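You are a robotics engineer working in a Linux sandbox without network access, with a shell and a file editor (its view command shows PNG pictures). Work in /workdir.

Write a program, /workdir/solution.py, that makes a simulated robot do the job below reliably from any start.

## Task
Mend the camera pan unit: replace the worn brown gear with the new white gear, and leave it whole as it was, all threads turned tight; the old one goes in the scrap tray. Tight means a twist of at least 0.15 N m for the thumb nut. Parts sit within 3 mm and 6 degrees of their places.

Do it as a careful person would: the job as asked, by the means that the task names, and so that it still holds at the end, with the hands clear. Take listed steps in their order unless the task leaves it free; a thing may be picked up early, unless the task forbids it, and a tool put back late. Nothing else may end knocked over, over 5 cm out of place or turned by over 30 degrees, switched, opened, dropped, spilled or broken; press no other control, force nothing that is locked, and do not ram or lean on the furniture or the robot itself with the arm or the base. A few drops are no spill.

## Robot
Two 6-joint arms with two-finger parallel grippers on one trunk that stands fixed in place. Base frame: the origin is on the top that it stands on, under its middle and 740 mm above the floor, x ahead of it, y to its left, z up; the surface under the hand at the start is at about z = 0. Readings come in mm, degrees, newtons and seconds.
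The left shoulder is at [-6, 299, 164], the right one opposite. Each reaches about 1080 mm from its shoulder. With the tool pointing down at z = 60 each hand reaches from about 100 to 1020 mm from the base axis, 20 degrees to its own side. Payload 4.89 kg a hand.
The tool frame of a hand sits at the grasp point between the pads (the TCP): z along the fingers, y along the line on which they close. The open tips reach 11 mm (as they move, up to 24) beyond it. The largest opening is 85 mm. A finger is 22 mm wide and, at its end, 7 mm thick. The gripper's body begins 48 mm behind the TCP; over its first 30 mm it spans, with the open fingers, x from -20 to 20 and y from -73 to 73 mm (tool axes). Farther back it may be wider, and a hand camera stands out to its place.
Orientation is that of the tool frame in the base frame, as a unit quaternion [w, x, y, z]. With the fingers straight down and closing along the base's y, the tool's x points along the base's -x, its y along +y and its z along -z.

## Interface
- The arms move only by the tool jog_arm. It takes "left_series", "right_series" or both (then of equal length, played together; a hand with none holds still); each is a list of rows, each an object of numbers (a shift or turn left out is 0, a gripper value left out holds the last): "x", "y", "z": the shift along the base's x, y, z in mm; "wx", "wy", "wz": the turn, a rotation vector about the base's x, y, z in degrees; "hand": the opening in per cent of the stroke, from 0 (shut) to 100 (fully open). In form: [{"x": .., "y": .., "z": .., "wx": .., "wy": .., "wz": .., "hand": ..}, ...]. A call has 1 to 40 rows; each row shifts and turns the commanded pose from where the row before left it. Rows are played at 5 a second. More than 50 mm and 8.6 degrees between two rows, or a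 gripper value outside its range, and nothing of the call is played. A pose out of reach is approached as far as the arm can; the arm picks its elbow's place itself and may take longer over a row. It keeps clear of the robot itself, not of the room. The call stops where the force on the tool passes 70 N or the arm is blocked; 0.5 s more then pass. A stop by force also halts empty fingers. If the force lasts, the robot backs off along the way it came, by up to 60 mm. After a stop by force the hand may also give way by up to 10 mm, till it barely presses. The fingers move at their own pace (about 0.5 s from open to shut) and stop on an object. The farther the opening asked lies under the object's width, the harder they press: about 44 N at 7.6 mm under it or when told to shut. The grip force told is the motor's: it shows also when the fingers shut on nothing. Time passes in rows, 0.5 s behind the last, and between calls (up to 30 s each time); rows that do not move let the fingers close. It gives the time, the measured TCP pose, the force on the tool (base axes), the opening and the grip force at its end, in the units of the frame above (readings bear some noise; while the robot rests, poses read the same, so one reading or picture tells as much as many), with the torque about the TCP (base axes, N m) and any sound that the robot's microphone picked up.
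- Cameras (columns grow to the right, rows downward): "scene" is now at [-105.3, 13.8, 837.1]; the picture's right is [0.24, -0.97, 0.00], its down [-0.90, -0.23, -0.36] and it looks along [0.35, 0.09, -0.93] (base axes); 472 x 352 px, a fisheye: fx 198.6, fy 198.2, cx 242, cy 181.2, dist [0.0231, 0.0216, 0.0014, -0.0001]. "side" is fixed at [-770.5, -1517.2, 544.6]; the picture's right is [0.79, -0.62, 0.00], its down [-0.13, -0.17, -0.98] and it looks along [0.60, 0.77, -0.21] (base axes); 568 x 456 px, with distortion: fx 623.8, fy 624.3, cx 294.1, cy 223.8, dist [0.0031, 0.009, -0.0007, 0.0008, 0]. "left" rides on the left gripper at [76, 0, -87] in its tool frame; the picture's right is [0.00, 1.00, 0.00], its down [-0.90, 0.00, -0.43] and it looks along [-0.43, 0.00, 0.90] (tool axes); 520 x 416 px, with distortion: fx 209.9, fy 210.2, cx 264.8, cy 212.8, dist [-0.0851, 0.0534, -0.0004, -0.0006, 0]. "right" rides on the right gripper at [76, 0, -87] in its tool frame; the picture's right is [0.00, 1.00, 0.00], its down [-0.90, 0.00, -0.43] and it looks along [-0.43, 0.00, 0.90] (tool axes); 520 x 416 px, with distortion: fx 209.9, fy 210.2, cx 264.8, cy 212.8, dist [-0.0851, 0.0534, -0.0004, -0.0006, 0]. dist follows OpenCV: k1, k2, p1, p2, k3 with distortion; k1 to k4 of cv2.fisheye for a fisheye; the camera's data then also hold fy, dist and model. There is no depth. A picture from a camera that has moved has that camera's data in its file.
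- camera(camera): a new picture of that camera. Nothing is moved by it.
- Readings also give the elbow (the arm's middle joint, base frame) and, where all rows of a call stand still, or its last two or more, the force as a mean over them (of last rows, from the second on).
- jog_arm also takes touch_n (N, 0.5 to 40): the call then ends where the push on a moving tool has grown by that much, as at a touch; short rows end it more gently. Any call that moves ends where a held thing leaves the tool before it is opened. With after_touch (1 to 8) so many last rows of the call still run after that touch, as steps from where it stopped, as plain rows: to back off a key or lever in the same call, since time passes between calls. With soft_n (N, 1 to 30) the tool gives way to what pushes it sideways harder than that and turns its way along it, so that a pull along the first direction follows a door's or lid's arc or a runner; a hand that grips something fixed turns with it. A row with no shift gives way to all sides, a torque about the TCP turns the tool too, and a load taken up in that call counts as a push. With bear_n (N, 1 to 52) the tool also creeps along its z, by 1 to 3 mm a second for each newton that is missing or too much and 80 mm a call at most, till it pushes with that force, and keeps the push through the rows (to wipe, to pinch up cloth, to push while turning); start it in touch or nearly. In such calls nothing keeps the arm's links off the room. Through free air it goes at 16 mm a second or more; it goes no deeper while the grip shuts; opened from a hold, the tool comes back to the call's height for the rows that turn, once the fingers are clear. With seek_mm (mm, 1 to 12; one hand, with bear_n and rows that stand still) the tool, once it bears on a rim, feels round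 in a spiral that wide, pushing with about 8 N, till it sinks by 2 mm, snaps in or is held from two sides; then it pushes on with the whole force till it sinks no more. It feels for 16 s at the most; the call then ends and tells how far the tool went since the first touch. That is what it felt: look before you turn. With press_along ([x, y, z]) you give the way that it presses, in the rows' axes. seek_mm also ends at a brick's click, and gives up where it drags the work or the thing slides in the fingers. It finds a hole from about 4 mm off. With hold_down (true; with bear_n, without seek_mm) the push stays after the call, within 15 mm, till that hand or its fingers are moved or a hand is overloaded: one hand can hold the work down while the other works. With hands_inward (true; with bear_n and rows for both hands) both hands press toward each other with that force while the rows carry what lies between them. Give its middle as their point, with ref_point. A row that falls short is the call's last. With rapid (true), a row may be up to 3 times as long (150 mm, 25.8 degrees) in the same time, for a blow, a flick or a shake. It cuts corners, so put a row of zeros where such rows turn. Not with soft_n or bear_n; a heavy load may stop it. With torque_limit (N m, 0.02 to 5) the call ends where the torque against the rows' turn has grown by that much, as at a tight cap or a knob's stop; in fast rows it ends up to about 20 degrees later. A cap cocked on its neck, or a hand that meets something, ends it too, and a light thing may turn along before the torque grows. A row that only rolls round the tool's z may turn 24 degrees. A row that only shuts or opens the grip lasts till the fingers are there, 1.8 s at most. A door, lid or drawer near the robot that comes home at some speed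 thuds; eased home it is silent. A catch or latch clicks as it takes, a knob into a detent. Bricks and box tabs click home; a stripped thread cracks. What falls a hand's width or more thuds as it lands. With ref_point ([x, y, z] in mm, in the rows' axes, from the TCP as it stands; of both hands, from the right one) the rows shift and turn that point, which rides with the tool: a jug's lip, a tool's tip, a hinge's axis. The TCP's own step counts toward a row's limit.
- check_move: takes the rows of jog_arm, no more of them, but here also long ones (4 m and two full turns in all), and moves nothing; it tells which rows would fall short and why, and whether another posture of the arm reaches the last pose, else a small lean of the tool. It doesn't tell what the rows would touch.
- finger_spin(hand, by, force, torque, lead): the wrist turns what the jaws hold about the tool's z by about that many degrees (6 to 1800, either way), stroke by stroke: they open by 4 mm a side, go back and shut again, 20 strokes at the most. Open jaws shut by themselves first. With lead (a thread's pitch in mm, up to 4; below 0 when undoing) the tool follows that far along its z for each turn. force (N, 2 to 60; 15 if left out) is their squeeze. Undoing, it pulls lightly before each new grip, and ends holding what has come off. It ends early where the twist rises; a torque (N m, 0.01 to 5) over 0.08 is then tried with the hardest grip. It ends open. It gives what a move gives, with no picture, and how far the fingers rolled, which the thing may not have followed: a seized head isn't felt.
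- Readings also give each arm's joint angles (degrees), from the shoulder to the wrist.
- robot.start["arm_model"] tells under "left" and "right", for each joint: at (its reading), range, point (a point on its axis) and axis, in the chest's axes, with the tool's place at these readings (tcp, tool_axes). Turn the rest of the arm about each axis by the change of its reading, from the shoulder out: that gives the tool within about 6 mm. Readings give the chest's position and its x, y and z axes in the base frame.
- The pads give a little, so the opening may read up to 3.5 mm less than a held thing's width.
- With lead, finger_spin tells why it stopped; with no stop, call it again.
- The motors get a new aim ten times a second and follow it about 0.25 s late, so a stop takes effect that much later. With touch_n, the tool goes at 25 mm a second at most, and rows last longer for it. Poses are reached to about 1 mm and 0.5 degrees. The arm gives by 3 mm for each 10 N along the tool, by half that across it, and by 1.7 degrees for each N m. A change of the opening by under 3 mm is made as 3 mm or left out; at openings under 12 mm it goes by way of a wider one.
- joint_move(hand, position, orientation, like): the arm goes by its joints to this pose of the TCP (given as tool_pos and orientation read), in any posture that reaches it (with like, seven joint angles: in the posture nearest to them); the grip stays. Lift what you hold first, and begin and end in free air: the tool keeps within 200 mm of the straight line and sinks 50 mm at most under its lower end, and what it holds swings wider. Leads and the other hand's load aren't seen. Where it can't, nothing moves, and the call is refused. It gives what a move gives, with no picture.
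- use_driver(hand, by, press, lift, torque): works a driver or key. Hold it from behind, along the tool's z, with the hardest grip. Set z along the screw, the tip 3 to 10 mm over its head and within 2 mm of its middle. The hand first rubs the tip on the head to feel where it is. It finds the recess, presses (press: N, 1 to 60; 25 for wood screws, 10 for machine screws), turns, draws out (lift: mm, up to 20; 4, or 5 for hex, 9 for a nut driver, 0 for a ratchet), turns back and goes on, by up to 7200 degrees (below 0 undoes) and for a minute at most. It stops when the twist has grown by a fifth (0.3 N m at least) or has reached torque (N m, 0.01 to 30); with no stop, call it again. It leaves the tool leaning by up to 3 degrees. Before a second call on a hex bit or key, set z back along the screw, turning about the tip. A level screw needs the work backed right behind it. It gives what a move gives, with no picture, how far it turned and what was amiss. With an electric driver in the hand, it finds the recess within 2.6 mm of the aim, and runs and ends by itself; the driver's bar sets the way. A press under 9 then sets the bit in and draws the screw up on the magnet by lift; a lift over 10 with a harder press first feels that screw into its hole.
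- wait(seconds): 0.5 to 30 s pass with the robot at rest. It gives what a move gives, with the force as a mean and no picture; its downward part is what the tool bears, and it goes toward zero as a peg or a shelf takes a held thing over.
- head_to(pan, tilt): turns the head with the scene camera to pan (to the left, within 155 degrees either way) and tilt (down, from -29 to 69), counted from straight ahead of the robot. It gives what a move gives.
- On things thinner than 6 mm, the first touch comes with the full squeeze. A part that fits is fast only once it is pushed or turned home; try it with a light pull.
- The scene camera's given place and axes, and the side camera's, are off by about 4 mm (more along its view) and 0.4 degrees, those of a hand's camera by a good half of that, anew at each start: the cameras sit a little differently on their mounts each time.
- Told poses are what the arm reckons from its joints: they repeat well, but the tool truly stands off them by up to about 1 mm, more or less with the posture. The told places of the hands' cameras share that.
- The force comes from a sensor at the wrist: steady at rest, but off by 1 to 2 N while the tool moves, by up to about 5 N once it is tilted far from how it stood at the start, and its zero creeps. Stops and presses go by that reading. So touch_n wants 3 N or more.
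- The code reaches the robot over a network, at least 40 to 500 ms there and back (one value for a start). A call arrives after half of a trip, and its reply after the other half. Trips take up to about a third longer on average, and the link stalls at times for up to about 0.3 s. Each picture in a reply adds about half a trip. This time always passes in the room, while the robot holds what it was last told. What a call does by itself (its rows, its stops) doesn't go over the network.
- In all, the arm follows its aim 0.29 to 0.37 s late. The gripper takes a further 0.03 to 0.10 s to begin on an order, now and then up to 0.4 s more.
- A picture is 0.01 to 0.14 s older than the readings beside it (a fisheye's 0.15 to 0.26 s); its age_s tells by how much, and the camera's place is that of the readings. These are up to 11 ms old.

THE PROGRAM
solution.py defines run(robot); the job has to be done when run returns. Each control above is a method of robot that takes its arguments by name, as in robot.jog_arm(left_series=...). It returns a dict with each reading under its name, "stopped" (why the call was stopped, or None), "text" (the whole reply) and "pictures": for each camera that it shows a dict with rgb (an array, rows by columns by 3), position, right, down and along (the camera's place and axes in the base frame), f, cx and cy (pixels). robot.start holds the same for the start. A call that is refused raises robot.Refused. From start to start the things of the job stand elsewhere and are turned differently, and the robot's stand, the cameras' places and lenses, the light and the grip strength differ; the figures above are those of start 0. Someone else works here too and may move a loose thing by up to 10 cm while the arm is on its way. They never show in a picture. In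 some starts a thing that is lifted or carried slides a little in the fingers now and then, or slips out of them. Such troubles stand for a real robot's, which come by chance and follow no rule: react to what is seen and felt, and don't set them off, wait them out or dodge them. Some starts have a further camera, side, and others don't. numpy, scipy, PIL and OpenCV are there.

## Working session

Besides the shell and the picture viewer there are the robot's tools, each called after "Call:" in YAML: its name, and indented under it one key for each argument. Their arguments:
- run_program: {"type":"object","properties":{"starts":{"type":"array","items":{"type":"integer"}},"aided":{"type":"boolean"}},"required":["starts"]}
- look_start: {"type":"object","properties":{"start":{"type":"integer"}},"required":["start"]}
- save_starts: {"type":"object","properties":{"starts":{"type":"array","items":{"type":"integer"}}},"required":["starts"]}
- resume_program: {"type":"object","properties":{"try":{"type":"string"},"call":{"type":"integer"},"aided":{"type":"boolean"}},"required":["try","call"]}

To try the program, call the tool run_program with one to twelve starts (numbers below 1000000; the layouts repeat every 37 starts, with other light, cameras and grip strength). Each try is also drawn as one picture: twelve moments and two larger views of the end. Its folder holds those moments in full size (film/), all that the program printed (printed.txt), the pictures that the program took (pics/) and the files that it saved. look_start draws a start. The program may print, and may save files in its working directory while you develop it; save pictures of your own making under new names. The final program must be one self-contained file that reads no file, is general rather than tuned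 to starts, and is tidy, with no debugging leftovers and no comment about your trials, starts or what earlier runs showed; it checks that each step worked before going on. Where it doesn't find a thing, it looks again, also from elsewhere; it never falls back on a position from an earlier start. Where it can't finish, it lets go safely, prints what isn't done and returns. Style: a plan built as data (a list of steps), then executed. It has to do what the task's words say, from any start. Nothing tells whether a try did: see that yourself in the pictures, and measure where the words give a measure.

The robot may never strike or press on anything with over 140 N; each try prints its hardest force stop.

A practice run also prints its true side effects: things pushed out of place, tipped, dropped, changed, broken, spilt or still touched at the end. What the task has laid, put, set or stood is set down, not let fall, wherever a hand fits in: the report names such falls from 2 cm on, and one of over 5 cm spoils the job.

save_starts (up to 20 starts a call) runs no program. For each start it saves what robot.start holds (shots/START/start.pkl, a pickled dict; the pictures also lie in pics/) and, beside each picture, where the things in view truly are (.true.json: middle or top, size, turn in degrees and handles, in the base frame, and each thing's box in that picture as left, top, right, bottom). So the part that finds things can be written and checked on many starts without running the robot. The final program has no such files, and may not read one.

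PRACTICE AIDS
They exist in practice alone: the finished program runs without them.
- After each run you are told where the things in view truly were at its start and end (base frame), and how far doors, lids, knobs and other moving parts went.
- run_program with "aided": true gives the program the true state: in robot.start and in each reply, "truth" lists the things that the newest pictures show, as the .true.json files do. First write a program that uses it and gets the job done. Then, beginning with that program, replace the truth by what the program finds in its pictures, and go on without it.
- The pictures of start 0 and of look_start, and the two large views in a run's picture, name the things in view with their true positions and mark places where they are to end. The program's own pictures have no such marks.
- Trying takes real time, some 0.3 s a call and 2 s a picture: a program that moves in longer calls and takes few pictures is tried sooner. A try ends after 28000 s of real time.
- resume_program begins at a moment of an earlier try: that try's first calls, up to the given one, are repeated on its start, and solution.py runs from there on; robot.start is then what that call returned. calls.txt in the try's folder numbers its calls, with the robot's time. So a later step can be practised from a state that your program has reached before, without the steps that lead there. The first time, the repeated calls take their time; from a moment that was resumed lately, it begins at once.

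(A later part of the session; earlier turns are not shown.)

```bash
cd /workdir && cat src/c_view.py src/d_find.py
```

```text
# -------------------------------------------------------------------------------------- pictures

@dataclass(frozen=True)
class Pose:
    """Where the middle of a thing's foot is, how it is turned, and how far it is tilted towards `yaw`."""
    x: float
    y: float
    yaw: float = 0.0
    z: float = 0.0
    tilt: float = 0.0

    @property
    def xy(self):
        return np.array([self.x, self.y])

    def place(self, points):
        return np.asarray(points, float) @ stance(self.yaw, self.tilt).T + [self.x, self.y, self.z]

    def local(self, points):
        return turned(np.asarray(points, float)[..., :2] - self.xy, -self.yaw)


# Colours as log(red / green) and log(blue / green), counted from the colour of the mat.
PALETTE = [("mat", 0.0, 0.0), ("mat", -0.3, -0.3), ("grey", 0.72, 0.25), ("blue", -0.4, 1.05), ("red", 2.1, -0.25),
           ("brown", 1.0, -0.25), ("brown", 1.3, -0.8), ("brown", 1.7, -1.15), ("brown", 1.1, -2.0)]


class View:
    """A picture with its camera: `axes` has the picture's right, down and line of sight as rows."""

    def __init__(self, picture):
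        self.lens = picture
        brightness = max(picture["rgb"].mean(), 1.0)
        self.usable = brightness > 12.0
        self.rgb = picture["rgb"].astype(np.float32) * np.float32(max(45.0 / brightness, 1.0))
        self.position = np.array(picture["position"], float)
        self.axes = np.array([picture["right"], picture["down"], picture["along"]], float)
        self.zoom = np.ones(3)
        self.hidden = False

    def colours(self):
        """An image for each named colour: one where the picture has it."""
        red, green, blue = np.moveaxis(np.log(cv2.GaussianBlur(self.rgb, (0, 0), 0.8) + 10), -1, 0)
        tone = np.stack([red - green, blue - green, green], -1)
        greenish = (tone[..., 0] < -0.25) & (np.abs(tone[..., 1] + 0.45) < 0.42) & (green > 3.4)
        if greenish.sum() < 500:
            raise Trouble("the mat is not in the picture")
        mat = np.median(tone[greenish], axis=0)
        hue, light = (tone[..., :2] - mat[:2]) * 0.72 / (0.05 - mat[0]), green - mat[2]
        nearest = np.argmin([np.linalg.norm(hue - shade, axis=-1) for _, *shade in PALETTE], axis=0)
        names = np.array([name for name, *_ in PALETTE])
        masks = {name: (names == name)[nearest] for name in names}
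        masks["light"], masks["dark"] = masks["grey"] & (light > -0.3), (masks["grey"] | masks["brown"]) & (light < -0.3)
        return {name: np.where(self.hidden, np.nan, mask).astype(np.float32) for name, mask in masks.items()}

    def rays(self, points):
        return (points - self.position) @ self.axes.T * self.zoom

    def on_plane(self, rays, z):
        way = rays / self.zoom @ self.axes
        return self.position + way * ((z - self.position[2]) / way[..., 2])[..., None]

    def pixels(self, points):
        lens, k = self.lens, self.lens["dist"]
        ray = self.rays(points)
        x, y = np.moveaxis(ray[..., :2] / np.maximum(ray[..., 2:], 1e-3), -1, 0)
        r2 = np.minimum(x * x + y * y, 1e4)
        if lens["model"] == "fisheye":
            angle = np.arctan(np.sqrt(r2))
            gain = angle * np.polyval([*k[::-1], 1.0], angle ** 2) / np.maximum(np.sqrt(r2), 1e-9)
            x, y = x * gain, y * gain
        else:
            gain = 1 + r2 * (k[0] + r2 * (k[1] + r2 * k[4]))
            x, y = (x * gain + 2 * k[2] * x * y + k[3] * (r2 + 2 * x * x),
                    y * gain + 2 * k[3] * x * y + k[2] * (r2 + 2 * y * y))
        return np.stack([lens["f"] * x + lens["cx"], lens["fy"] * y + lens["cy"]], -1)

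    def sample(self, points, image=None):
        """What the picture (or an image laid over it) shows at these points; NaN outside it."""
        image = self.rgb if image is None else image
        pixels = np.clip(self.pixels(points), -9, 9999).astype(np.float32).reshape(len(points), -1, 2)
        values = cv2.remap(image, pixels, None, cv2.INTER_LINEAR, borderValue=(np.nan,) * 4)
        return values.reshape(points.shape[:-1] + image.shape[2:])


class HandView(View):
    """A hand camera's picture, placed from the tool's pose and the camera's mount, with the fingers left out.

    A mount is seven numbers: how the camera is shifted and turned from where it is meant to sit
    on the tool, and by how many per cent its focal length differs.
    """

    SEAT = np.array([76.0, 0.0, -87.0])
    SEAT_AXES = Rotation.from_euler("y", -25.5, degrees=True).apply([[0, 1, 0], [-1, 0, 0], [0, 0, 1]])
    MOUNT_SPREAD = np.array([1.8, 1.8, 2.4, 0.25, 0.25, 0.25, 0.5])

    def __init__(self, picture, tool_pos, mount):
        super().__init__(picture)
        self.tool_pos, self.told_axes = tool_pos, self.axes
        self.remount(mount)
        rows, columns = np.indices(self.rgb.shape[:2])
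        self.hidden = rows - picture["cy"] > 10 + 0.9 * np.maximum(np.abs(columns - picture["cx"]) - 115, 0)

    def remount(self, mount):
        self.position = self.tool_pos + self.told_axes.T @ self.SEAT_AXES @ (self.SEAT + mount[:3])
        self.axes = Rotation.from_rotvec(mount[3:6], degrees=True).as_matrix() @ self.told_axes
        self.zoom = np.array([1 + mount[6] / 100, 1 + mount[6] / 100, 1.0])


# An outline is an array of short edge pieces in a thing's own frame: x, y, z, outward nx, ny.

def rectangle(length, width, z, corner=3.0, centre=(0.0, 0.0), pitch=4.0):
    pieces = []
    for side, (half, depth) in enumerate([(width / 2, length / 2), (length / 2, width / 2)] * 2):
        span = half - corner - pitch / 2
        for t in np.linspace(-span, span, max(2, round(2 * span / pitch) + 1)):
            pieces.append([*(turned([depth, t], 90 * side) + centre), z, *along(90 * side)])
    return np.array(pieces)


def circle(diameter, z, centre=(0.0, 0.0), count=24):
    outward = along(np.arange(count) * 360.0 / count)
    return np.c_[outward * diameter / 2 + centre, np.full(count, z), outward]


def find_edges(view, thing, pose, reach, step=0.2):
    """Where a thing's hue gives way to that of the ground: the pieces that have such an edge, and its rays.

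    Only hue counts, so that neither the sheen on a dark thing nor the shadow beside a bright one is
    an edge. Where the camera sees a wall, its foot is taken.
    """
    outline = thing.outline.copy()
    outline[((pose.local(view.position) - outline[:, :2]) * outline[:, 3:]).sum(1) > 0, 2] = 0.0
    points, outward = pose.place(outline[:, :3]), at_height(turned(outline[:, 3:], pose.yaw), 0.0)
    pixel = (view.position[2] - points[:, 2].mean()) / view.lens["f"]
    margin = int(3.5 * pixel / step)
    offsets = step * np.arange(-int(reach / step) - margin, int(reach / step) + margin + 1)
    if not thing.dark:
        offsets = -offsets
    sideways = np.cross([0.0, 0.0, 1.0], outward)
    grid = (points[:, None, None] + offsets[:, None, None] * outward[:, None, None]
            + np.linspace(-2.5, 2.5, 7)[:, None] * sideways[:, None, None])
    profile = np.nan_to_num(view.sample(grid).mean(2))
    dim, bright = (unit(np.median(unit(half), axis=(0, 1))) for half in np.array_split(profile, 2, axis=1))
    level = profile @ unit(bright - dim * (dim @ bright))
    slope = ndimage.gaussian_filter1d(level, 1.4 * pixel / step, axis=1, order=1)
    rows, peak = np.arange(len(level)), margin + slope[:, margin:-margin].argmax(1)
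    before, top, after = (slope[rows, peak + i] for i in (-1, 0, 1))
    low, high = level[rows, peak - margin], level[rows, peak + margin]
    found = profile.any(2).all(1) & (top > np.maximum(before, after)) & (high > 2 + 1.5 * np.maximum(low, 0))
    shift = offsets[peak] + (offsets[1] - offsets[0]) * 0.5 * (before - after) / np.minimum(before - 2 * top + after, -1e-9)
    return outline[found], view.rays(points + shift[:, None] * outward)[found]


def misfit(view, pieces, rays, pose):
    """How far outside its piece of the outline each found edge lies."""
    seen = pose.local(view.on_plane(rays, pieces[:, 2] + pose.z))
    return ((seen - pieces[:, :2]) * pieces[:, 3:]).sum(1)


def fit_outline(view, thing, pose, reach=4.0):
    """Refine a pose on a picture's edges; also gives the share of the outline that was confirmed."""
    guess = np.array([pose.x, pose.y, pose.yaw, 0.0])
    for reach in (reach, 2.5, 2.0):
        pieces, rays = find_edges(view, thing, Pose(*guess[:3], pose.z), reach)
        start = guess.copy()

        def errors(p):
            held = (p - [*start[:3], 0.0]) * [0.02, 0.02, 0.02 if thing.period else 100.0, 0.5]
            return np.r_[misfit(view, pieces, rays, Pose(*p[:3], pose.z)) - p[3], held]

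        solution = least_squares(errors, guess, loss="cauchy", f_scale=reach / 6)
        guess = solution.x
    return Pose(*guess[:3], pose.z), (np.abs(solution.fun[:-4]) < 0.7).sum() / len(thing.outline)


def fit_mount(views, thing, pose):
    """The camera mount that makes pictures from several sides agree on a thing's outline, and its pose."""
    poses = [fit_outline(view, thing, pose, 6.0)[0] for view in views]
    guess = np.r_[np.zeros(7), pose.x, pose.y, pose.yaw, 0.0]
    for reach in (2.5, 2.0):
        edges = [find_edges(view, thing, seen, reach) for view, seen in zip(views, poses)]

        def errors(p):
            for view in views:
                view.remount(p[:7])
            misfits = [misfit(view, *found, Pose(*p[7:10])) - p[10] for view, found in zip(views, edges)]
            return np.concatenate([0.5 * p[:7] / HandView.MOUNT_SPREAD, [0.3 * p[10]], *misfits])

        for loss in ("soft_l1", "cauchy"):
            guess = least_squares(errors, guess, loss=loss, f_scale=0.3).x
        typical_error = np.median(np.abs(errors(guess)))
        poses = [Pose(*guess[7:10])] * len(views)
    if typical_error > 0.5:
        raise Trouble("the pictures of the unit do not agree with each other")
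    return guess[:7], poses[0]


# ------------------------------------------------------------------------- the things of the job

@dataclass(frozen=True)
class Box:
    """A rectangle in a thing's own frame, or the band of width `band` around it."""
    length: float
    width: float
    u: float = 0.0
    v: float = 0.0
    band: float = 0.0

    @property
    def reach(self):
        return np.hypot(abs(self.u) + self.length / 2, abs(self.v) + self.width / 2) + self.band

    @property
    def discs(self):
        """A row of (u, v, radius) that covers it."""
        ends = (self.length - self.width / 2) / 2
        return [(self.u + u, self.v, 0.6 * self.width) for u in np.linspace(-ends, ends, 2 + int(ends / 13))]

    def distance(self, points):
        beyond = np.abs(points - [self.u, self.v]) - [self.length / 2, self.width / 2]
        return np.linalg.norm(np.maximum(beyond, 0), axis=-1)

    def covers(self, points):
        distance = self.distance(points)
        return (distance > 0) & (distance <= self.band) if self.band else distance == 0


@dataclass(frozen=True)
class Disc:
    """A disc in a thing's own frame, or the band of width `band` around it."""
    diameter: float
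    u: float = 0.0
    v: float = 0.0
    band: float = 0.0

    @property
    def reach(self):
        return np.hypot(self.u, self.v) + self.diameter / 2 + self.band

    @property
    def discs(self):
        return [(self.u, self.v, self.diameter / 2)]

    def distance(self, points):
        return np.maximum(np.linalg.norm(points - [self.u, self.v], axis=-1) - self.diameter / 2, 0)

    covers = Box.covers


@dataclass(frozen=True, eq=False)
class Thing:
    """The room that a thing takes up and how it looks, in its own frame."""
    name: str
    blocks: list            # (area, top)
    pattern: list           # (colours, height, area, weight): how it is told from other things
    period: float           # the turn after which it looks the same again; 0 if it is round
    outline: object         # its sharp edges, by which it is measured

    @property
    def height(self):
        return max(top for _, top in self.blocks)

    @property
    def footprint(self):
        return self.blocks[0][0]

    @property
    def colours(self):
        return self.pattern[0][0]

    @property
    def dark(self):
        return self is UNIT


@dataclass(frozen=True, eq=False)
class Part(Thing):
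    """A part of the unit, which sits on a pin: an axle, a stud or the output shaft."""
    u: float                # where its pin stands along the unit
    pin: float              # height of the pin's tip
    rest: float             # height of its foot when it lies loosely on the pin
    seat: float             # height of its foot when it is home
    grip: float             # height of the TCP above its foot
    width: float            # what the fingers read when they hold it
    opening: float          # the opening with which they come and go
    turns: tuple            # yaws of the hand against the unit at which there is room for the fingers
    fit: str = "loose"      # or "thread" or "snap"

    def rims(self):
        """For a round part: points on the two rims of each of its cylinders."""
        return np.array([np.vstack([circle(area.diameter, z)[:, :3] for z in (0, top)]) for area, top in self.blocks])


GROUND = "mat blue red"     # the colours of the mat and of the trays


def tray(name, colour):
    rims = [Box(140, 4, v=v) for v in (-58, 58)] + [Box(4, 120, u=u) for u in (-68, 68)]
    pattern = [(colour, 12, Box(140, 120), 1.0), (colour, 12, Box(146, 126, band=16), -0.7),
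               ("mat", 0, Box(156, 136, band=20), 0.3)]
    return Thing(name, [(rim, 18) for rim in rims], pattern, 180, None)


def round_part(name, colours, diameter, face, hub=(), **placing):
    """A disc of one colour, as high as `face`, which may have a hub."""
    around = Disc(diameter + 5, band=6)
    pattern = [(colours, face, Disc(diameter - 3), 1.0), (colours, face, around, -1.0), (GROUND, face, around, 0.5)]
    return Part(name, [(Disc(diameter), face), *hub], pattern, 0, circle(diameter + 1, face), **placing)


def gear(name, colours, diameter, u, seat, height=22, grip=31.5, width=12):
    return round_part(name, colours, diameter, 5, [(Disc(width), height)], u=u, pin=83, rest=seat, seat=seat,
                      grip=grip, width=width, opening=30, turns=ACROSS)


def nut(name, u):
    return round_part(name, "grey", 22, 18, u=u, pin=96, rest=89.5, seat=83, grip=27.6, width=21.8, opening=34,
                      turns=tuple(range(0, 360, 30)), fit="thread")


def housing_outline():
    """The housing's top edges, less those that the plate or the study camera's lens may hide."""
    pieces = rectangle(188, 78, 44, corner=1, pitch=3)
    u, v = pieces[:, :2].T
    return pieces[(np.abs(v) > 27) & ~((u > 20) & (u < 75) & (v < 0))]


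ACROSS = (0, 20, -20, 40, -40, 180, 160, -160, 140, -140)
LEAFLET_LEAN = 0.49
TRAY_FLOOR = 4.0
MAT_LENGTH = 1230.0

UNIT = Thing("pan unit", [(Box(190, 80), 44), *[(Disc(14, u), 96) for u in (-78, 78)],
                          *[(Disc(6, u), 83) for u in (-27, 2, 33)]],
             [("mat", 44, Box(190, 80), -1.0), ("mat", 30, Box(200, 90, band=15), 1.0),
              ("dark", 44, Box(186, 10, v=33), 0.5), ("dark", 44, Box(186, 10, v=-33), 0.5)],
             360, housing_outline())
WHOLE_UNIT = UNIT.pattern + [("light", 84, Box(180, 36), 1.0), ("light", 144, Box(40, 30, u=33), 0.3)]
SPARES_TRAY, SCRAP_TRAY = tray("spares tray", "blue"), tray("scrap tray", "red")
LEAFLET = Thing("leaflet", [(Box(440, 220 - LEAFLET_LEAN * z, v=98 + LEAFLET_LEAN * z / 2), z + 30) for z in range(0, 241, 30)],
                [("mat", 0, Box(420, 90, v=50), -1.0), ("mat", 0, Box(420, 30, v=-20), 1.0),
                 ("light", 0, Box(420, 24, v=16), 0.5), ("light", 180, Box(420, 24, v=180 * LEAFLET_LEAN), 0.5),
                 ("mat", 0, Box(24, 60, u=228, v=30), 0.3), ("mat", 0, Box(24, 60, u=-228, v=30), 0.3)],
                360, None)
ROBOT = Thing("robot", [(Box(150, 60, u=-5), 100), (Disc(116), 55), (Disc(44, u=-20), 900),
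                        (Disc(160, u=60, v=420), 190), (Disc(160, u=60, v=-420), 190)], [], 360, None)

WORN_GEAR = gear("worn brown gear", "brown", 40, u=-27, seat=46)
NEW_GEAR = gear("new white gear", "light", 40, u=-27, seat=46)
BLUE_GEAR = gear("blue gear", "blue", 44, u=2, seat=54)
BRASS_GEAR = gear("brass output gear", "brown", 48, u=33, seat=62, height=50, grip=45, width=14)
SPACER = round_part("spacer", "brown red", 13, 9, u=-27, pin=83, rest=68, seat=68, grip=25.5, width=13,
                    opening=28, turns=ACROSS)
MOTOR_NUT, OUTPUT_NUT = nut("thumb nut at the motor end", -78), nut("thumb nut at the output end", 78)
PLATE = Part("bearing plate", [(Box(184, 40), 6)],
             [("light", 6, Box(180, 36), 1.0), ("light", 6, Box(188, 44, band=8), -0.7),
              (GROUND, 6, Box(188, 44, band=8), 0.5),
              ("light", 6, Disc(9, u=33), -0.2), ("light", 6, Disc(9, u=-33, v=8), 0.2)],
             360, rectangle(184, 40, 6, corner=2, pitch=3),
             u=0, pin=112, rest=78, seat=78, grip=10, width=40, opening=55, turns=(0, 180))
STUDY_CAMERA = Part("study camera", [(Box(46, 46, v=-6), 43)],
                    [("light", 43, Box(42, 30), 1.0), ("light", 43, Box(48, 36, band=6), -0.7),
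                     ("dark", 32, Box(16, 8, v=-23), 0.4)],
                    360, rectangle(43, 31, 42, corner=5, pitch=3),
                    u=33, pin=112, rest=111, seat=101, grip=38, width=44, opening=64, turns=(90, -90), fit="snap")


# -------------------------------------------------------------------------------- finding things

class Chart:
    """A square grid on the bench, on which pictures are laid out as seen from above."""

    def __init__(self, centre, half, pitch):
        self.pitch = pitch
        steps = pitch * np.arange(-np.ceil(half / pitch), np.ceil(half / pitch) + 1)
        self.points = np.stack(np.meshgrid(steps + centre[0], steps + centre[1], indexing="ij"), -1)

    def layer(self, views, colours, z):
        """How much of these colours the views show at height z; for the mat, whether any view does."""
        seen = np.array([v.sample(at_height(self.points, z), sum(v.colours[c] for c in colours.split()))
                         for v in views])
        if colours == "mat":
            return np.nan_to_num(seen).max(0)
        return np.nansum(seen, 0) / np.maximum(np.isfinite(seen).sum(0), 1)

    def value(self, layer, points):
        cells = (np.asarray(points)[..., :2] - self.points[0, 0]) / self.pitch
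        return ndimage.map_coordinates(layer, np.moveaxis(cells, -1, 0), order=1)

    def within(self, radius, pose, tried):
        """The points within a radius of a pose, less those close to poses that have been tried."""
        distances = np.array([np.linalg.norm(self.points - place.xy, axis=-1) for place in (pose, *tried)])
        return (distances[0] < radius) & (distances[1:] > 20).all(0)

    def match(self, views, pattern, yaws, floor=0.0, allowed=1.0):
        """The pose at which a pattern fits best, and its score, which is one for a perfect fit."""
        layers = [self.layer(views, colours, floor + z).astype(np.float32) for colours, z, _, _ in pattern]
        stencil = Chart((0, 0), max(area.reach for _, _, area, _ in pattern), self.pitch).points
        best = None, -np.inf
        for yaw in yaws:
            score = 0.0
            for layer, (_, _, area, weight) in zip(layers, pattern):
                kernel = area.covers(turned(stencil, -yaw)).astype(np.float32)
                score += weight * cv2.filter2D(layer, -1, kernel / kernel.sum(), borderType=cv2.BORDER_CONSTANT)
            score = cv2.GaussianBlur(score, (0, 0), 0.7) * allowed / sum(max(weight, 0) for *_, weight in pattern)
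            if score.max() > best[1]:
                best = Pose(*self.points[np.unravel_index(score.argmax(), score.shape)], yaw, floor), score.max()
        return best


def colour_share(view, colours, area, z, pose):
    """How much of an area, at height z of a thing at this pose, shows these colours."""
    points = Chart((0, 0), area.reach, 1.0).points
    points = pose.place(at_height(points[area.covers(points)], z))
    return np.nan_to_num(view.sample(points, sum(view.colours[c] for c in colours.split()))).mean()


def fit_body(views, part, near, allowed):
    """The pose, upright or tumbled, in which a round part explains the patches of its colour; None if in none."""
    size, level = part.footprint.diameter, near.z + part.height / 2
    chart = Chart(near.xy, 30 + size, size / 36)
    patches = [chart.layer([view], part.colours, level) * allowed(chart.points) > 0.5 for view in views]

    def posed(x, y, bottom, tilt, yaw):
        points = Pose(0, 0, yaw, 0, tilt).place(part.rims).reshape(-1, 3)
        return Pose(*([x, y] - points.mean(0)[:2]), yaw, bottom - points[:, 2].min(), tilt)

    def shadows(pose):
        rims = pose.place(part.rims)
        for view in views:
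            cells = (view.on_plane(view.rays(rims), level)[..., :2] - chart.points[0, 0]) / chart.pitch
            shadow = np.zeros(chart.points.shape[:2], np.uint8)
            for rim in np.int32(16 * cells[..., ::-1]):
                cv2.fillConvexPoly(shadow, cv2.convexHull(rim), 1, shift=4)
            yield shadow > 0

    def misses(p):
        return sum(np.count_nonzero(shadow) - 2 * np.count_nonzero(shadow & patch)
                   for shadow, patch in zip(shadows(posed(*p)), patches))

    box = [(near.x - 18, near.x + 18), (near.y - 18, near.y + 18), (near.z, near.z + (40 if near.z else 5))]
    tilts = [(0, 45), (45, 90), (90, 180)][:len(part.blocks) + 1]
    fits = [differential_evolution(misses, [*box, tilt, (-200, 200)], maxiter=40, polish=False, seed=0) for tilt in tilts]
    pose = posed(*min(fits, key=lambda fit: fit.fun).x)
    inside, around = np.mean([[patch[shadow].mean(), patch[ndimage.binary_dilation(shadow, iterations=10) ^ shadow].mean()]
                              for shadow, patch in zip(shadows(pose), patches)], 0)
    return pose if inside > 0.7 and around < 0.4 else None


class Bench:
    """What is known of where things are."""

    def __init__(self):
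        self.poses = {ROBOT: Pose(0.0, 0.0)}
        self.seated = {STUDY_CAMERA, MOTOR_NUT, OUTPUT_NUT, PLATE, SPACER, BRASS_GEAR, BLUE_GEAR, WORN_GEAR}
        self.strays, self.fallen_on_pin = set(), set()
        self.chart = Chart((120, 0), 640, 5)
        self.bare, self.middle = None, 0.0

    def survey(self, views):
        """Find the large things, the middle of the mat, and how far each spot of it is from anything else."""
        strip = Chart((250, 0), 800, 5)
        share = strip.layer(views, "mat", 0.0)[np.abs(strip.points[:, 0, 0] - 250) < 60].mean(0)
        beyond = np.abs(strip.points[0, :, 1]) - MAT_LENGTH / 2
        self.middle = strip.points[0, np.convolve(share, -np.sign(beyond) * (np.abs(beyond) < 50), "same").argmax(), 1]
        mat = ndimage.median_filter(self.chart.layer(views, "mat", 0.0), 3) > 0.5
        self.bare = ndimage.distance_transform_edt(mat) * self.chart.pitch
        amid_mat = np.minimum(ndimage.uniform_filter(mat.astype(float), 45) / 0.5, 1.0)
        for thing, pattern, step, allowed in [(UNIT, WHOLE_UNIT, 6, amid_mat), (LEAFLET, LEAFLET.pattern, 4, 1.0),
                                              (SPARES_TRAY, SPARES_TRAY.pattern, 10, 1.0),
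                                              (SCRAP_TRAY, SCRAP_TRAY.pattern, 10, 1.0)]:
            self.poses[thing], score = self.chart.match(views, pattern, np.arange(0, thing.period, step), 0.0, allowed)
            if score < 0.5:
                raise Trouble(f"the {thing.name} is not to be seen")
        self.poses[NEW_GEAR] = replace(self.poses[SPARES_TRAY], z=TRAY_FLOOR)

    def seat(self, part):
        housing = self.poses[UNIT]
        return Pose(*(housing.xy + part.u * along(housing.yaw)), housing.yaw, part.seat)

    def place_of(self, thing):
        return self.seat(thing) if thing in self.seated else self.poses[thing]

    def lose(self, part, pose):
        """Note where a part left the fingers; above its pin it may well have landed on that."""
        self.poses[part] = pose
        self.seated.discard(part)
        self.strays.add(part)
        if np.linalg.norm(pose.xy - self.seat(part).xy) < 10:
            self.fallen_on_pin.add(part)

    def room(self, discs, ignore=()):
        """The gap that upright discs (x, y, radius, bottom) leave to everything: the least in each row."""
        gap = np.full(discs.shape[:-2], np.inf)
        for thing in (self.poses.keys() | self.seated) - set(ignore):
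            pose = self.place_of(thing)
            points = pose.local(discs)
            for area, top in thing.blocks:
                gaps = np.maximum(area.distance(points) - discs[..., 2], discs[..., 3] - pose.z - top)
                gap = np.minimum(gap, gaps.min(-1))
        return gap

    def vacant(self, points, thing, z=0.0):
        """Where a thing could lie at about this height, for all that is known of the others."""
        free = np.ones(points.shape[:-1], bool)
        for other in (self.poses.keys() | self.seated) - {thing, SPARES_TRAY, SCRAP_TRAY}:
            pose = self.place_of(other)
            if isinstance(thing, Part) and pose.z + other.blocks[0][1] > z and (not z or other.colours == thing.colours):
                free &= other.footprint.distance(pose.local(points)) > 0
        return free

    def recognise(self, view, thing, pose, radius, tried=()):
        """Where a picture shows a thing standing, within a radius of a pose; None if nowhere."""
        reach = max(area.reach for _, _, area, _ in thing.pattern)
        turns = [0] if radius < 30 else np.arange(-90, 91, 4) if thing is UNIT else np.arange(0, thing.period, 5)
        chart = Chart(pose.xy, radius + reach, 1.0 if reach < 40 else 2.5)
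        allowed = chart.within(radius, pose, tried) & self.vacant(chart.points, thing)
        seen, score = chart.match([view], thing.pattern, pose.yaw + np.array(turns), pose.z, allowed)
        return seen if score > (0.7 if radius < 30 else 0.6) else None

    def glimpse(self, view, part, pose, radius, tried=()):
        """Where a picture shows a patch that may be a round part, however it lies: on the ground or on the housing."""
        size, housing = part.footprint.diameter, self.poses[UNIT]
        chart = Chart(pose.xy, radius + size, size / 12)
        pattern = [(part.colours, 8, Disc(0.8 * size), 1.0), (part.colours, 8, Disc(1.5 * size + 4, band=6), -1.0)]
        floors = {0.0: ndimage.uniform_filter(chart.layer([view], GROUND, 0.0), 36) > 0.25,
                  UNIT.blocks[0][1]: UNIT.footprint.distance(housing.local(chart.points)) < 5}
        seen, score = max((chart.match([view], pattern, [0.0], z, floor & chart.within(radius, pose, tried)
                                       & self.vacant(chart.points, part, z)) for z, floor in floors.items()),
                          key=lambda match: match[1])
        return seen if score > 0.4 else None
```

```bash
cd /workdir && cat src/e_hand.py
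```

```text
# ----------------------------------------------------------------------------------------- hands

TRAVEL = 185.0      # height of the TCP at which hand and load pass over the unit
FINGERS = 24.5      # how far the fingertips reach beyond the TCP
GREATEST_LEAN = 68.0


@dataclass(frozen=True)
class Hold:
    """How a part sits in the fingers."""
    part: Part
    turn: float         # yaw of the hand against the part
    depth: float        # how far the part's foot is below the TCP
    lean: float = 0.0   # for a tumbled part, which is held across its disc: the lean that sets it on its foot

    @property
    def width(self):
        return self.part.footprint.diameter if self.lean else self.part.width

    @property
    def opening(self):
        return self.width + 16 if self.lean else self.part.opening

    @property
    def play(self):
        """How far the part may have slid down without leaving the fingers."""
        return self.part.height + FINGERS - self.depth


class Hand(Arm):
    """An arm with its camera and with what it holds, which keeps clear of the things on the bench."""

    def __init__(self, robot, side, bench):
        super().__init__(robot, side)
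        self.bench = bench
        self.mount, self.calibrated, self.sighted = np.zeros(7), False, True
        self.hold = None
        self.turns_on_unit = {}
        self.view = None

    # Keeping clear

    def discs(self, points, yaws, opening, hold=None, lean=0.0):
        """Hand, load and (the last two) wrist at these poses, as upright discs: x, y, radius, height of the bottom."""
        balls = [(0, 0, 72, 24), (0, 0, 122, 44), (0, 0, 185, 55), (-78, 0, 90, 30)]
        for side in (-1, 1):
            balls += [(x, side * (opening / 2 + 3.5), 6 - FINGERS, 6) for x in (-6, 6)]
            balls += [(0, side * (opening / 2 + 16), 24, 16), (0, side * 52, 52, 22)]
        if hold:
            balls += [(*turned([u, v], -hold.turn), r - hold.depth, r) for u, v, r in hold.part.footprint.discs]
        balls = np.array(balls + [(0, 0, 245, 50)], float)
        leaning = balls[:, :3] @ stance(0.0, lean).T
        centres = points[..., None, :] + at_height(turned(leaning[:, :2], np.asarray(yaws)[..., None]), leaning[:, 2])
        wrist = centres[..., -1, :]
        across = at_height(along(self.heading(wrist) + 90), 0.0)
        joint = wrist + 100 * unit(np.cross(wrist - points, across))
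        centres = np.concatenate([centres, np.stack([joint, joint + self.sign * 127 * across], -2)], -2)
        radii = np.r_[balls[:, 3], 50, 55] + 0 * centres[..., 2]
        return np.stack([centres[..., 0], centres[..., 1], radii, centres[..., 2] - radii], -1)

    def choose(self, points, yaws, costs, room, roomy=20.0, lean=0.0):
        """The index of the cheapest of these poses that has room and is within reach."""
        usable = (room > 0) & self.spans(points) & (np.abs(self.twist(points, yaws)) < self.TWIST_LIMIT)
        order = np.argsort(costs + 10 * np.maximum(roomy - room, 0), kind="stable")
        for i in order[usable[order]][:16]:
            if self.reaches(points[i], yaws[i], lean, TRAVEL):
                return i
        raise OutOfReach(f"the {self.side} hand has no room or reach")

    def swing(self, points, yaws):
        """How far the wrist has to turn to get to these poses."""
        return np.abs(self.twist(points, yaws) - self.twist(self.aim, self.yaw))

    def rise(self):
        if self.pos[2] < TRAVEL - 20 and not self.lift_to(TRAVEL, step=30):
            self.check_load()
            raise Trouble("the hand was stopped as it rose")
        if self.lean > 5:
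            self.move(self.aim, self.yaw)

    def travel(self, point, yaw, opening=None, lean=0.0):
        """Go up, across and down to a pose, by way of a detour where the straight line is not free."""
        self.rise()
        start, end = self.aim, at_height(point, max(point[2], TRAVEL))
        twists = self.twist(start, self.yaw), self.twist(end, yaw)
        detours = np.array([(x, y, z, twist) for x in range(140, 381, 60) for y in range(-300, 301, 100)
                            for z in (TRAVEL, 330) for twist in twists], float)
        vias = np.vstack([[*(start + end) / 2, np.mean(twists)], detours])
        paths = np.concatenate([np.linspace([*start, twists[0]], vias, 12, axis=1),
                                np.linspace(vias, [*end, twists[1]], 12, axis=1)], 1)
        points = paths[..., :3]
        room = self.bench.room(self.discs(points, self.heading(points) + paths[..., 3], self.width, self.hold))
        costs = (np.linalg.norm(np.diff(points, axis=1), axis=-1).sum(1)
                 + 20 * np.maximum(12 - room, 0).sum(1) + 1000 * (~self.spans(points)).sum(1))
        via = vias[costs.argmin()]
        stops = [(via[:3], self.heading(via[:3]) + via[3], opening)] if costs.argmin() else []
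        stops += [(end, yaw, opening)] if point[2] < TRAVEL - 15 else []
        stops += [(end, yaw, opening, lean)] if lean else []
        for stop in stops + [(point, yaw, opening, lean)]:
            if not self.move(*stop):
                self.check_load()
                raise OutOfReach(f"the {self.side} hand did not get where it was sent")
        self.check_load()

    @property
    def gate(self):
        """The pose through which the hand comes to its work and leaves it."""
        return np.array([300.0, 100.0 * self.sign, 480.0]), -50.0 * self.sign

    def retire(self):
        self.travel(*self.gate)
        self.rest()

    # Looking

    def picture(self):
        self.view = HandView(self.robot.camera(camera=self.side)["pictures"][self.side], self.pos, self.mount)
        return self.view

    def look(self, thing, pose, height, shun=None, aside=0.0):
        """Take a picture with the camera over a thing: across it if it is long, and not from the side `shun`."""
        turns, offsets = (grid.ravel() for grid in np.meshgrid(np.arange(0.0, 360, 30), [76.0, 30.0, -20.0, 120.0]))
        yaws = pose.yaw + turns
        points = at_height(pose.xy + offsets[:, None] * along(yaws) + aside * along(yaws + 90), height)
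        costs = 2 * np.abs(76 - offsets) + 300 * (offsets > 76) + 0.1 * self.swing(points, yaws)
        if thing in (UNIT, PLATE):
            costs += 300 * (turns % 180 != 90)
        if shun is not None:
            costs += 500 * (np.abs(wrap(yaws - shun)) < 100)
        i = self.choose(points, yaws, costs, self.bench.room(self.discs(points, yaws, self.width)) - 2, 10.0)
        self.travel(points[i], yaws[i])
        return self.picture()

    def find(self, thing):
        """Measure where a thing is; search for it if it is not where it was."""
        for guess in self.sightings(thing):
            with contextlib.suppress(OutOfReach):
                pose = self.measure(thing, guess)
                if pose:
                    self.bench.poses[thing] = pose
                    self.bench.strays.discard(thing)
                    return pose
        raise OutOfReach(f"the {thing.name} is not to be found")

    def sightings(self, thing):
        """Where a thing may be: where it was, then wherever views from higher up and farther off suggest."""
        bench, last, tried = self.bench, self.bench.poses[thing], []
        yield last
        bench.strays.add(thing)
        spots = sorted(itertools.product((110, 310), range(-500, 501, 200)), key=lambda xy: np.hypot(*(xy - last.xy)))
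        for spot in [last.xy, last.xy, *spots[:8]]:
            stand = Pose(*spot, last.yaw)
            with contextlib.suppress(OutOfReach):
                view = self.look(thing, stand, 280.0, shun=self.yaw)
                for _ in range(3):
                    seen = (bench.recognise if thing.period else bench.glimpse)(view, thing, stand, 280, tried)
                    if seen is None:
                        break
                    tried.append(seen)
                    yield seen

    def measure(self, thing, guess):
        """Take a close look at a thing; None if it is not there. A stray round part may lie in any way."""
        bench = self.bench
        height = 135.0 if isinstance(thing, Part) and guess.z < 30 else TRAVEL - 10
        view = self.look(thing, guess, height)
        if thing in bench.strays and not thing.period:
            near = bench.glimpse(view, thing, guess, 40)
            if near is None:
                return None
            views = [view] + [self.look(thing, near, height, self.yaw, aside=80.0) for _ in range(2)]
            guess = fit_body(views, thing, near, lambda points: bench.vacant(points, thing, near.z))
            if guess is None or guess.tilt > 20:
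                return guess
            guess = replace(guess, tilt=0.0)
            if near.z:
                return guess
            view = self.look(thing, guess, height)
        seen = bench.recognise(view, thing, guess, 20)
        if seen is None or thing.outline is None:
            return seen
        if isinstance(thing, Part) and guess.z < 15:
            seen = replace(seen, z=self.floor_under(view, thing, seen))
        measured, share = fit_outline(view, thing, seen)
        return measured if share > 0.45 else None

    def floor_under(self, view, part, pose):
        """The height of what a part stands on; if that is a tray, the tray is placed afresh as well."""
        around = replace(part.footprint, band=14)
        for thing, colour in ((SPARES_TRAY, "blue"), (SCRAP_TRAY, "red")):
            if colour_share(view, colour, around, 0.0, pose) > 0.5:
                self.bench.poses[thing] = self.bench.recognise(view, thing, self.bench.poses[thing], 170) or pose
                return TRAY_FLOOR
        return 0.0

    def calibrate(self):
        """Work out how the camera sits on the hand from pictures of the housing taken from all sides."""
        pose = self.bench.poses[UNIT]
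        views = []
        for shun in (None, self.yaw, None):
            views.append(self.look(UNIT, pose, 290.0, shun))
            seen = self.bench.recognise(views[-1], UNIT, pose, 170)
            if seen:
                break
        else:
            raise Trouble("the pan unit is not to be found")
        self.bench.poses[UNIT] = pose = fit_outline(views[-1], UNIT, seen, 6.0)[0]
        views = views[-1:]
        stands = [(90, -40), (90, 40), (-90, -40), (-90, 40), (0, -26), (180, 26)]
        stands = [(pose.place([u, 0, TRAVEL - 10]) + at_height(76 * along(pose.yaw + turn), 0), pose.yaw + turn)
                  for turn, u in stands]
        for point, yaw in sorted(stands, key=lambda stand: self.twist(*stand)):
            room = self.bench.room(self.discs(point[None], [yaw], self.width))
            try:
                self.choose(point[None], np.array([yaw]), 0.0, room - 8)
            except OutOfReach:
                continue
            self.travel(point, yaw)
            views.append(self.picture())
        if len(views) < 3:
            raise OutOfReach(f"the {self.side} hand cannot look at the unit from enough sides")
        self.mount, self.bench.poses[UNIT] = fit_mount(views, UNIT, pose)
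        self.calibrated = True

    # Handling

    def check_load(self):
        """Notice a part that has left the fingers; it will be looked for below the hand."""
        hold = self.hold
        if hold and self.width < hold.width - 4:
            self.hold = None
            self.bench.lose(hold.part, Pose(*self.pos[:2], self.yaw - hold.turn))
            raise Trouble(f"the {hold.part.name} slipped out of the fingers")

    def plate_shift(self):
        """How far ahead of the TCP the middle of the held plate is, measured on its end under the camera."""
        view, centred = self.picture(), Pose(*self.pos[:2], self.yaw, self.pos[2] - self.hold.depth)
        end = replace(PLATE, outline=PLATE.outline[PLATE.outline[:, 3] < -0.5])
        beyond = misfit(view, *find_edges(view, end, centred, 9.0), centred)
        return -np.median(beyond) if len(beyond) > 3 else 0.0

    def feel_down(self, z, step=2.0):
        """Go down to a height, or until the hand or its load touches something; tells whether it did."""
        return not self.lift_to(z, step=step, touch_n=3.5)

    def feel_top(self, part):
        """Touch a part on the unit with shut fingers, to make sure that it is all the way down."""
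        top = part.seat + part.height + FINGERS
        self.lift_to(top + 16)
        self.set_opening(0.0)
        home = self.feel_down(top - 4, step=1.5) and abs(self.pos[2] - top) < 2.0
        self.rise()
        if not home:
            raise Trouble(f"the {part.name} is not down in its place")

    def straddle(self, part, pose, on_pin):
        """Bring the open fingers down on both sides of a part, turned as they will have to be on the unit."""
        turns = np.array(part.turns if on_pin or part.period else np.arange(0, 360, 20), float)
        depth = max(part.grip, FINGERS - 1 - pose.z + TRAY_FLOOR * (0 < pose.z < 10))
        point, top, lean = pose.place([0, 0, depth]), max(pose.z + part.height, part.pin * on_pin), 0.0
        if pose.tilt:
            heights = pose.place(part.rims)[..., 2]
            depth, top, lean = FINGERS + 1, heights.max(), min(pose.tilt, GREATEST_LEAN)
            point = at_height(pose.place([0, 0, part.blocks[0][1] / 2]), heights.min() + depth)
            turns = 180.0 + np.array([0, 12, -12] + [180] * (len(part.blocks) == 1 and pose.tilt > 70))
        points, yaws = np.tile(point, (len(turns), 1)), pose.yaw + turns
        costs = 0.1 * self.swing(points, yaws)
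        if lean:
            costs += 3 * np.abs(wrap(2 * turns))
        elif part.fit != "thread":
            costs += 0.3 * (np.abs(wrap(2 * turns)) + np.abs(wrap(turns - self.turns_on_unit.get(part, turns))))
        hold = Hold(part, 0.0, depth, lean)
        ignore = [part, UNIT, *self.bench.seated] if on_pin else [part]
        i = self.choose(points, yaws, costs, self.bench.room(self.discs(points, yaws, hold.opening), ignore))
        self.travel(at_height(point, top + FINGERS + 8), yaws[i], hold.opening)
        self.move(point, yaws[i], step=4.0, touch_n=5.0)
        if self.pos[2] > point[2] + (5.0 if lean or pose.z > 30 and not on_pin else 1.5):
            raise Trouble(f"the fingers met something on their way down to the {part.name}")
        if on_pin:
            self.turns_on_unit[part] = turns[i]
        return replace(hold, turn=turns[i])

    def grip(self, hold):
        self.set_opening(0.0)
        if abs(self.width - hold.width) > 2.5:
            raise Trouble(f"the fingers did not close on the {hold.part.name}")
        self.hold = hold

    def let_go(self):
        self.set_opening(self.hold.opening)
        self.hold = None
```

```bash
cd /workdir && cat src/f_job.py
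```

```text
# --------------------------------------------------------------------------------------- the job

TIGHTENING_TORQUE = 0.25
THREAD_PITCH = 1.0
NUTS = (MOTOR_NUT, OUTPUT_NUT)
TRESTLE_SPAN = 0.7      # how far apart the nuts stand under the waiting plate, as a share of how far the studs do


def places(spots, yaws):
    """Every spot (x, y, z) with every yaw, as rows."""
    return np.array([[*spot, yaw] for spot in spots for yaw in yaws], float)


class Job:
    """The steps of the plan. Each goes on from the state that it finds, so it can be tried again."""

    def __init__(self, robot):
        self.robot, self.bench = robot, Bench()
        self.hands = [Hand(robot, side, self.bench) for side in ("left", "right")]
        self.hand = None
        self.balks = collections.Counter()
        self.parked = set()
        self.trestle = None
        self.views = []

    # Steps

    def survey(self):
        """Fold the arms away and find the things on the bench; each new attempt adds other views."""
        pan, twist = [(0, 0), (25, 50), (-25, -50)][len(self.views) // 3 % 3]
        for hand in sorted(self.hands, key=lambda hand: hand.radius(hand.pos)):
            if hand.pos[2] < 500:
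                hand.move(at_height(hand.pos, 520.0), hand.yaw, hand.STROKE)
            hand.rest(twist)
        self.robot.head_to(pan=pan, tilt=69)
        self.views += [View(self.robot.camera(camera=name)["pictures"][name]) for name in ("scene", "left", "right")]
        if not any(view.usable for view in self.views[-2:]):
            raise Trouble("both hand cameras are dark")
        self.bench.survey([view for view in self.views if view.usable])
        for hand, view in zip(self.hands, self.views[-2:]):
            hand.sighted = view.usable
            hand.elbow_room = hand.sign * self.bench.middle + MAT_LENGTH / 2 + 15

    def find_room_for(self, plate):
        """Choose where the plate is to wait. It will lie across the nuts, so that the fingers get well round it."""
        self.engage(plate, [])
        options, costs = self.mat_places()
        for nut in NUTS:
            feet = options + np.pad(TRESTLE_SPAN * nut.u * along(options[:, 3]), ((0, 0), (0, 2)))
            room = np.max([self.room_at(Hold(nut, turn, nut.grip), feet)[2] for turn in (0, 90, 180, 270)], 0)
            costs += 1000 * ((room < 5) | ~self.hand.spans(feet, 15.0))
        self.trestle = self.best_place(Hold(plate, 0.0, FINGERS), options, costs, on_mat=True)

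    def take_off(self, part):
        """Take a part off the unit and set it down nearby."""
        if part not in self.parked:
            self.engage(part, [self.bench.seat(other) for other in self.bench.seated])
            self.take(part)
            self.park()

    def scrap(self, part):
        """Take a part off the unit and stand it in the scrap tray."""
        self.engage(part, [self.bench.poses[SCRAP_TRAY]])
        tray = self.find(SCRAP_TRAY)
        self.take(part)
        spots = tray.place(at_height(list(itertools.product(range(-40, 41, 20), range(-30, 31, 15))), TRAY_FLOOR))
        options = places(spots, range(0, 360, 30))
        self.set_down(self.best_place(self.hand.hold, options, np.linalg.norm(options[:, :2] - tray.xy, axis=1)))
        pose = self.find(part)
        if pose.tilt or pose.z < 1 or Box(100, 80).distance(self.bench.poses[SCRAP_TRAY].local(pose.xy)) > 0:
            raise Trouble(f"the {part.name} is not in the scrap tray")

    def put_on(self, part):
        """Fetch a part, fit it on its pin and see that it is there."""
        self.engage(part, [self.bench.seat(part)])
        if part not in self.bench.seated:
            self.find(UNIT)
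            self.take(part)
            self.fit(part)
        self.find(UNIT)
        colours, z, area, _ = part.pattern[0]
        if colour_share(self.looker.view, colours, area, z, self.bench.seat(part)) < 0.4:
            self.bench.lose(part, replace(self.bench.seat(part), z=0.0))
            raise Trouble(f"the {part.name} is not to be seen on its pin")

    def tighten(self, nut):
        """Run a nut down its stud until it is tight, and feel that it has come all the way down."""
        self.put_on(nut)
        hand, loose = self.hand, replace(self.bench.seat(nut), z=nut.rest + 1)
        hold = hand.straddle(nut, loose, on_pin=True)
        try:
            hand.grip(hold)
        except Trouble:
            self.bench.lose(nut, replace(loose, z=0.0))
            raise
        hand.let_go()
        for _ in range(6):
            hand.spin(by=1800, lead=THREAD_PITCH, torque=TIGHTENING_TORQUE, force=15)
            if hand.stopped:
                break
        if "torque asked for" not in (hand.stopped or ""):
            raise Trouble(f"the {nut.name} did not come tight")
        hand.feel_top(nut)

    def withdraw(self):
        if self.hand:
            self.hand.retire()
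            self.hand = None

    # What the steps are made of

    def use(self, hand):
        if hand is not self.hand:
            self.withdraw()
            self.hand = hand
            hand.move(*hand.gate)
        return hand

    def engage(self, part, goals):
        """Put the hand to work that is best placed to take a part and to get to the goals."""
        def merit(hand):
            trays = sum(hand.spans(self.bench.poses[thing].xy) for thing in (SPARES_TRAY, SCRAP_TRAY))
            return (hand.spans(self.bench.place_of(part).xy), -self.balks[hand, part],
                    all(hand.spans(goal.xy) for goal in goals), hand.sighted, part in hand.turns_on_unit,
                    hand is self.hand, trays, hand.radius(self.bench.poses[UNIT].xy))

        return self.use(max(self.hands, key=merit))

    @property
    def looker(self):
        return max(self.hands, key=lambda hand: (hand.sighted, hand is self.hand))

    def find(self, thing):
        """Measure a thing with the working hand's camera, or with the other hand's if that one is dark."""
        worker, looker = self.hand, self.use(self.looker)
        if not looker.calibrated:
            looker.calibrate()
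        pose = looker.find(thing)
        self.use(worker)
        return pose

    def take(self, part):
        """Pick a part up from the bench, or take it off its pin. If it has tumbled, first stand it on its foot."""
        bench = self.bench
        if part in bench.seated | bench.fallen_on_pin:
            self.find(UNIT)
            bench.fallen_on_pin.discard(part)
            return self.pick(part, replace(bench.seat(part), z=part.seat if part in bench.seated else part.rest), True)
        for _ in range(4):
            self.pick(part, self.find(part), False)
            if not self.hand.hold.lean:
                return
            self.set_down(self.best_place(self.hand.hold, *self.mat_places(), on_mat=True))
        raise Trouble(f"the {part.name} will not stand on its foot")

    def pick(self, part, pose, on_pin):
        hand, bench = self.hand, self.bench
        bench.strays.add(part)
        hold = hand.straddle(part, pose, on_pin)
        if on_pin and part.fit == "thread":
            for _ in range(6):
                hand.spin(by=-1800, lead=-THREAD_PITCH, torque=0.6, force=20)
                if hand.stopped:
                    break
            if "come off" not in (hand.stopped or ""):
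                raise Trouble(f"the {part.name} did not come off its stud")
        hand.grip(hold)
        for group in (bench.seated, bench.strays, self.parked):
            group.discard(part)
        bench.poses.pop(part, None)
        if pose.z > 30:
            hand.lift_to(part.pin + hold.depth + 3, step=4.0)
        hand.check_load()
        hand.rise()

    def mat_places(self):
        """Places on bare mat, and what speaks against each: near the unit and within reach of both arms is best."""
        spots = at_height(Chart((260, 0), 440, 20).points.reshape(-1, 2), 0.0)
        spots = spots[(np.abs(spots[:, 0] - 250) < 180) & (self.bench.chart.value(self.bench.bare, spots) > 25)]
        options = places(spots[self.hand.spans(spots, 15.0)], range(0, 360, 30))
        costs = np.linalg.norm(options[:, :2] - self.bench.poses[UNIT].xy, axis=1)
        for hand in self.hands:
            costs += np.clip(320 - hand.radius(options), 0, 100) + 100 * ~hand.spans(options)
        return options, costs

    def room_at(self, hold, options, on_mat=False, ignore=()):
        """Poses of the hand that set a part down at these places (x, y, z, yaw), and the room that they have."""
        hand, bench = self.hand, self.bench
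        points, yaws = options[:, :3] + [0, 0, hold.depth], options[:, 3] + hold.turn
        discs = hand.discs(points, yaws, hold.opening, hold, hold.lean)
        room = np.minimum(bench.room(discs, ignore), discs[:, -1, 3] - 70) - 5
        if on_mat:
            clear = np.where(discs[..., 2] < 40, 20.0, 90.0)
            gaps = np.maximum(bench.chart.value(bench.bare, discs) - discs[..., 2], discs[..., 3] - clear)
            room = np.minimum(room, gaps.min(-1))
        return points, yaws, room

    def best_place(self, hold, options, costs=0.0, **surroundings):
        points, yaws, room = self.room_at(hold, options, **surroundings)
        costs = costs + 0.2 * self.hand.swing(points, yaws)
        x, y, z, yaw = options[self.hand.choose(points, yaws, costs, room, 25.0, hold.lean)]
        return Pose(x, y, yaw, z)

    def park(self):
        """Set the held part down: nuts and plate as their trestle, anything else on a free spot of the mat."""
        hold, trestle = self.hand.hold, self.trestle
        feet = {nut: trestle.place([TRESTLE_SPAN * nut.u, 0, 0]) for nut in NUTS} if trestle else {}
        standing = [nut for nut in feet if nut in self.parked
                    and np.linalg.norm(self.bench.poses[nut].xy - feet[nut][:2]) < 6]
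        place = None
        with contextlib.suppress(OutOfReach):
            if hold.part in feet and not hold.lean:
                place = self.best_place(hold, places([feet[hold.part]], range(0, 360, 30)))
            elif hold.part is PLATE and len(standing) == 2:
                top = trestle.place([0, 0, MOTOR_NUT.height])
                place = self.best_place(hold, places([top], [trestle.yaw, trestle.yaw + 180]), ignore=NUTS)
        self.set_down(place or self.best_place(hold, *self.mat_places(), on_mat=True))

    def set_down(self, place):
        """Lower the held part until it, or the fingertips, touch the ground, and let go."""
        hand, bench, hold = self.hand, self.bench, self.hand.hold
        height = max(place.z + hold.depth, FINGERS - 2)
        hand.travel(at_height(place.xy, height + hold.play + 8), place.yaw + hold.turn, lean=hold.lean)
        touched = hand.feel_down(height - 14, step=3.0)
        hand.check_load()
        if not touched or hand.pos[2] > height + hold.play:
            bench.bare[np.linalg.norm(bench.chart.points - place.xy, axis=-1) < 50] = 0.0
            if hold.part in (PLATE, *NUTS):
                self.trestle = None
            raise Trouble(f"the {hold.part.name} did not meet the ground where it should")
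        bench.poses[hold.part] = Pose(*hand.pos[:2], hand.yaw - hold.turn, place.z)
        (bench.strays if hold.lean else self.parked).add(hold.part)
        hand.let_go()
        hand.rise()

    def fit(self, part):
        """Slide the held part down its pin; snap it home if it is a push fit."""
        hand, bench, hold = self.hand, self.bench, self.hand.hold
        seat = bench.seat(part)
        turns = np.array([hold.turn] if part.period else part.turns, float)
        points, yaws = np.tile(seat.place([0, 0, hold.depth]), (len(turns), 1)), seat.yaw + turns
        costs = 0.1 * hand.swing(points, yaws) + (part.fit != "thread") * np.abs(wrap(turns - hold.turn))
        i = hand.choose(points, yaws, costs, bench.room(hand.discs(points, yaws, part.opening), [UNIT, *bench.seated]))
        on_tip, resting, seated = (height + hold.depth for height in (part.pin, part.rest, part.seat))
        hand.travel(at_height(seat.xy, on_tip + hold.play + 6), yaws[i])
        shift = hand.plate_shift() if part is PLATE and hand.sighted else 0.0
        hand.move(at_height(seat.xy - shift * along(yaws[i]), on_tip + hold.play + 2), yaws[i], within=0.8)
        for force in (4, 4, 5, 6, 7, 8):
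            touched = hand.feel_down(seated - 6, step=1.0 if part is PLATE else 1.5)
            hand.check_load()
            if hand.pos[2] < resting + 2:
                break
            if part is PLATE or hand.pos[2] < on_tip - 4:
                hand.press(force, rows=10, soft_n=1)
            else:
                hand.press(5, seek_mm=4)
        hand.check_load()
        home = touched and hand.pos[2] < resting + 2
        if home and part.fit == "snap":
            hand.press(20, rows=12)
            if "snap" not in hand.text and hand.pos[2] > seated + 2:
                hand.press(22, seek_mm=3)
            hand.check_load()
            home = "snap" in hand.text or hand.pos[2] < seated + 2
        if touched and (home or hand.pos[2] < on_tip - 4):
            hand.let_go()
            if home:
                bench.seated.add(part)
            else:
                bench.lose(part, replace(seat, z=0.0))
        if not home:
            raise Trouble(f"the {part.name} does not go down its pin")
        hand.rise()

    def recover(self):
        """After a mishap: get the hand free and up, with any load set down."""
        hand = self.hand
        if hand is None:
            return
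        if hand.hold:
            hand.lift_to(max(hand.pos[2], TRAVEL), step=5.0)
            hand.check_load()
            self.bench.strays.add(hand.hold.part)
            self.park()
        else:
            if hand.width < 50:
                hand.set_opening(hand.width + 14)
            hand.rise()


PLAN = [
    (Job.survey,),
    (Job.take_off, STUDY_CAMERA),
    (Job.find_room_for, PLATE),
    (Job.take_off, OUTPUT_NUT),
    (Job.take_off, MOTOR_NUT),
    (Job.take_off, PLATE),
    (Job.take_off, SPACER),
    (Job.take_off, BRASS_GEAR),
    (Job.take_off, BLUE_GEAR),
    (Job.scrap, WORN_GEAR),
    (Job.put_on, NEW_GEAR),
    (Job.put_on, BLUE_GEAR),
    (Job.put_on, BRASS_GEAR),
    (Job.put_on, SPACER),
    (Job.put_on, PLATE),
    (Job.put_on, MOTOR_NUT),
    (Job.tighten, MOTOR_NUT),
    (Job.put_on, OUTPUT_NUT),
    (Job.tighten, OUTPUT_NUT),
    (Job.put_on, STUDY_CAMERA),
    (Job.withdraw,),
]
ATTEMPTS = 6


def describe(step):
    action, *things = step
    return " ".join([action.__name__.replace("_", " "), *(f"the {thing.name}" for thing in things)])


def attempt(job, action, *things):
    """Run an action; tells whether it worked, and prints why if it did not."""
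    try:
        action(job, *things)
        return True
    except (Trouble, job.robot.Refused) as trouble:
        print(f"{describe((action, *things))}: {trouble}")
        if isinstance(trouble, OutOfReach):
            job.balks.update((job.hand, thing) for thing in things)
        return False


def run(robot):
    job = Job(robot)
    for number, step in enumerate(PLAN):
        for _ in range(ATTEMPTS):
            if attempt(job, *step):
                break
            any(attempt(job, Job.recover) for _ in range(ATTEMPTS))
        else:
            attempt(job, Job.withdraw)
            print("Not done:", "; ".join(map(describe, PLAN[number:-1])))
            return
    print("The worn gear is in the scrap tray, and the unit is whole again with the new gear in it.")
```

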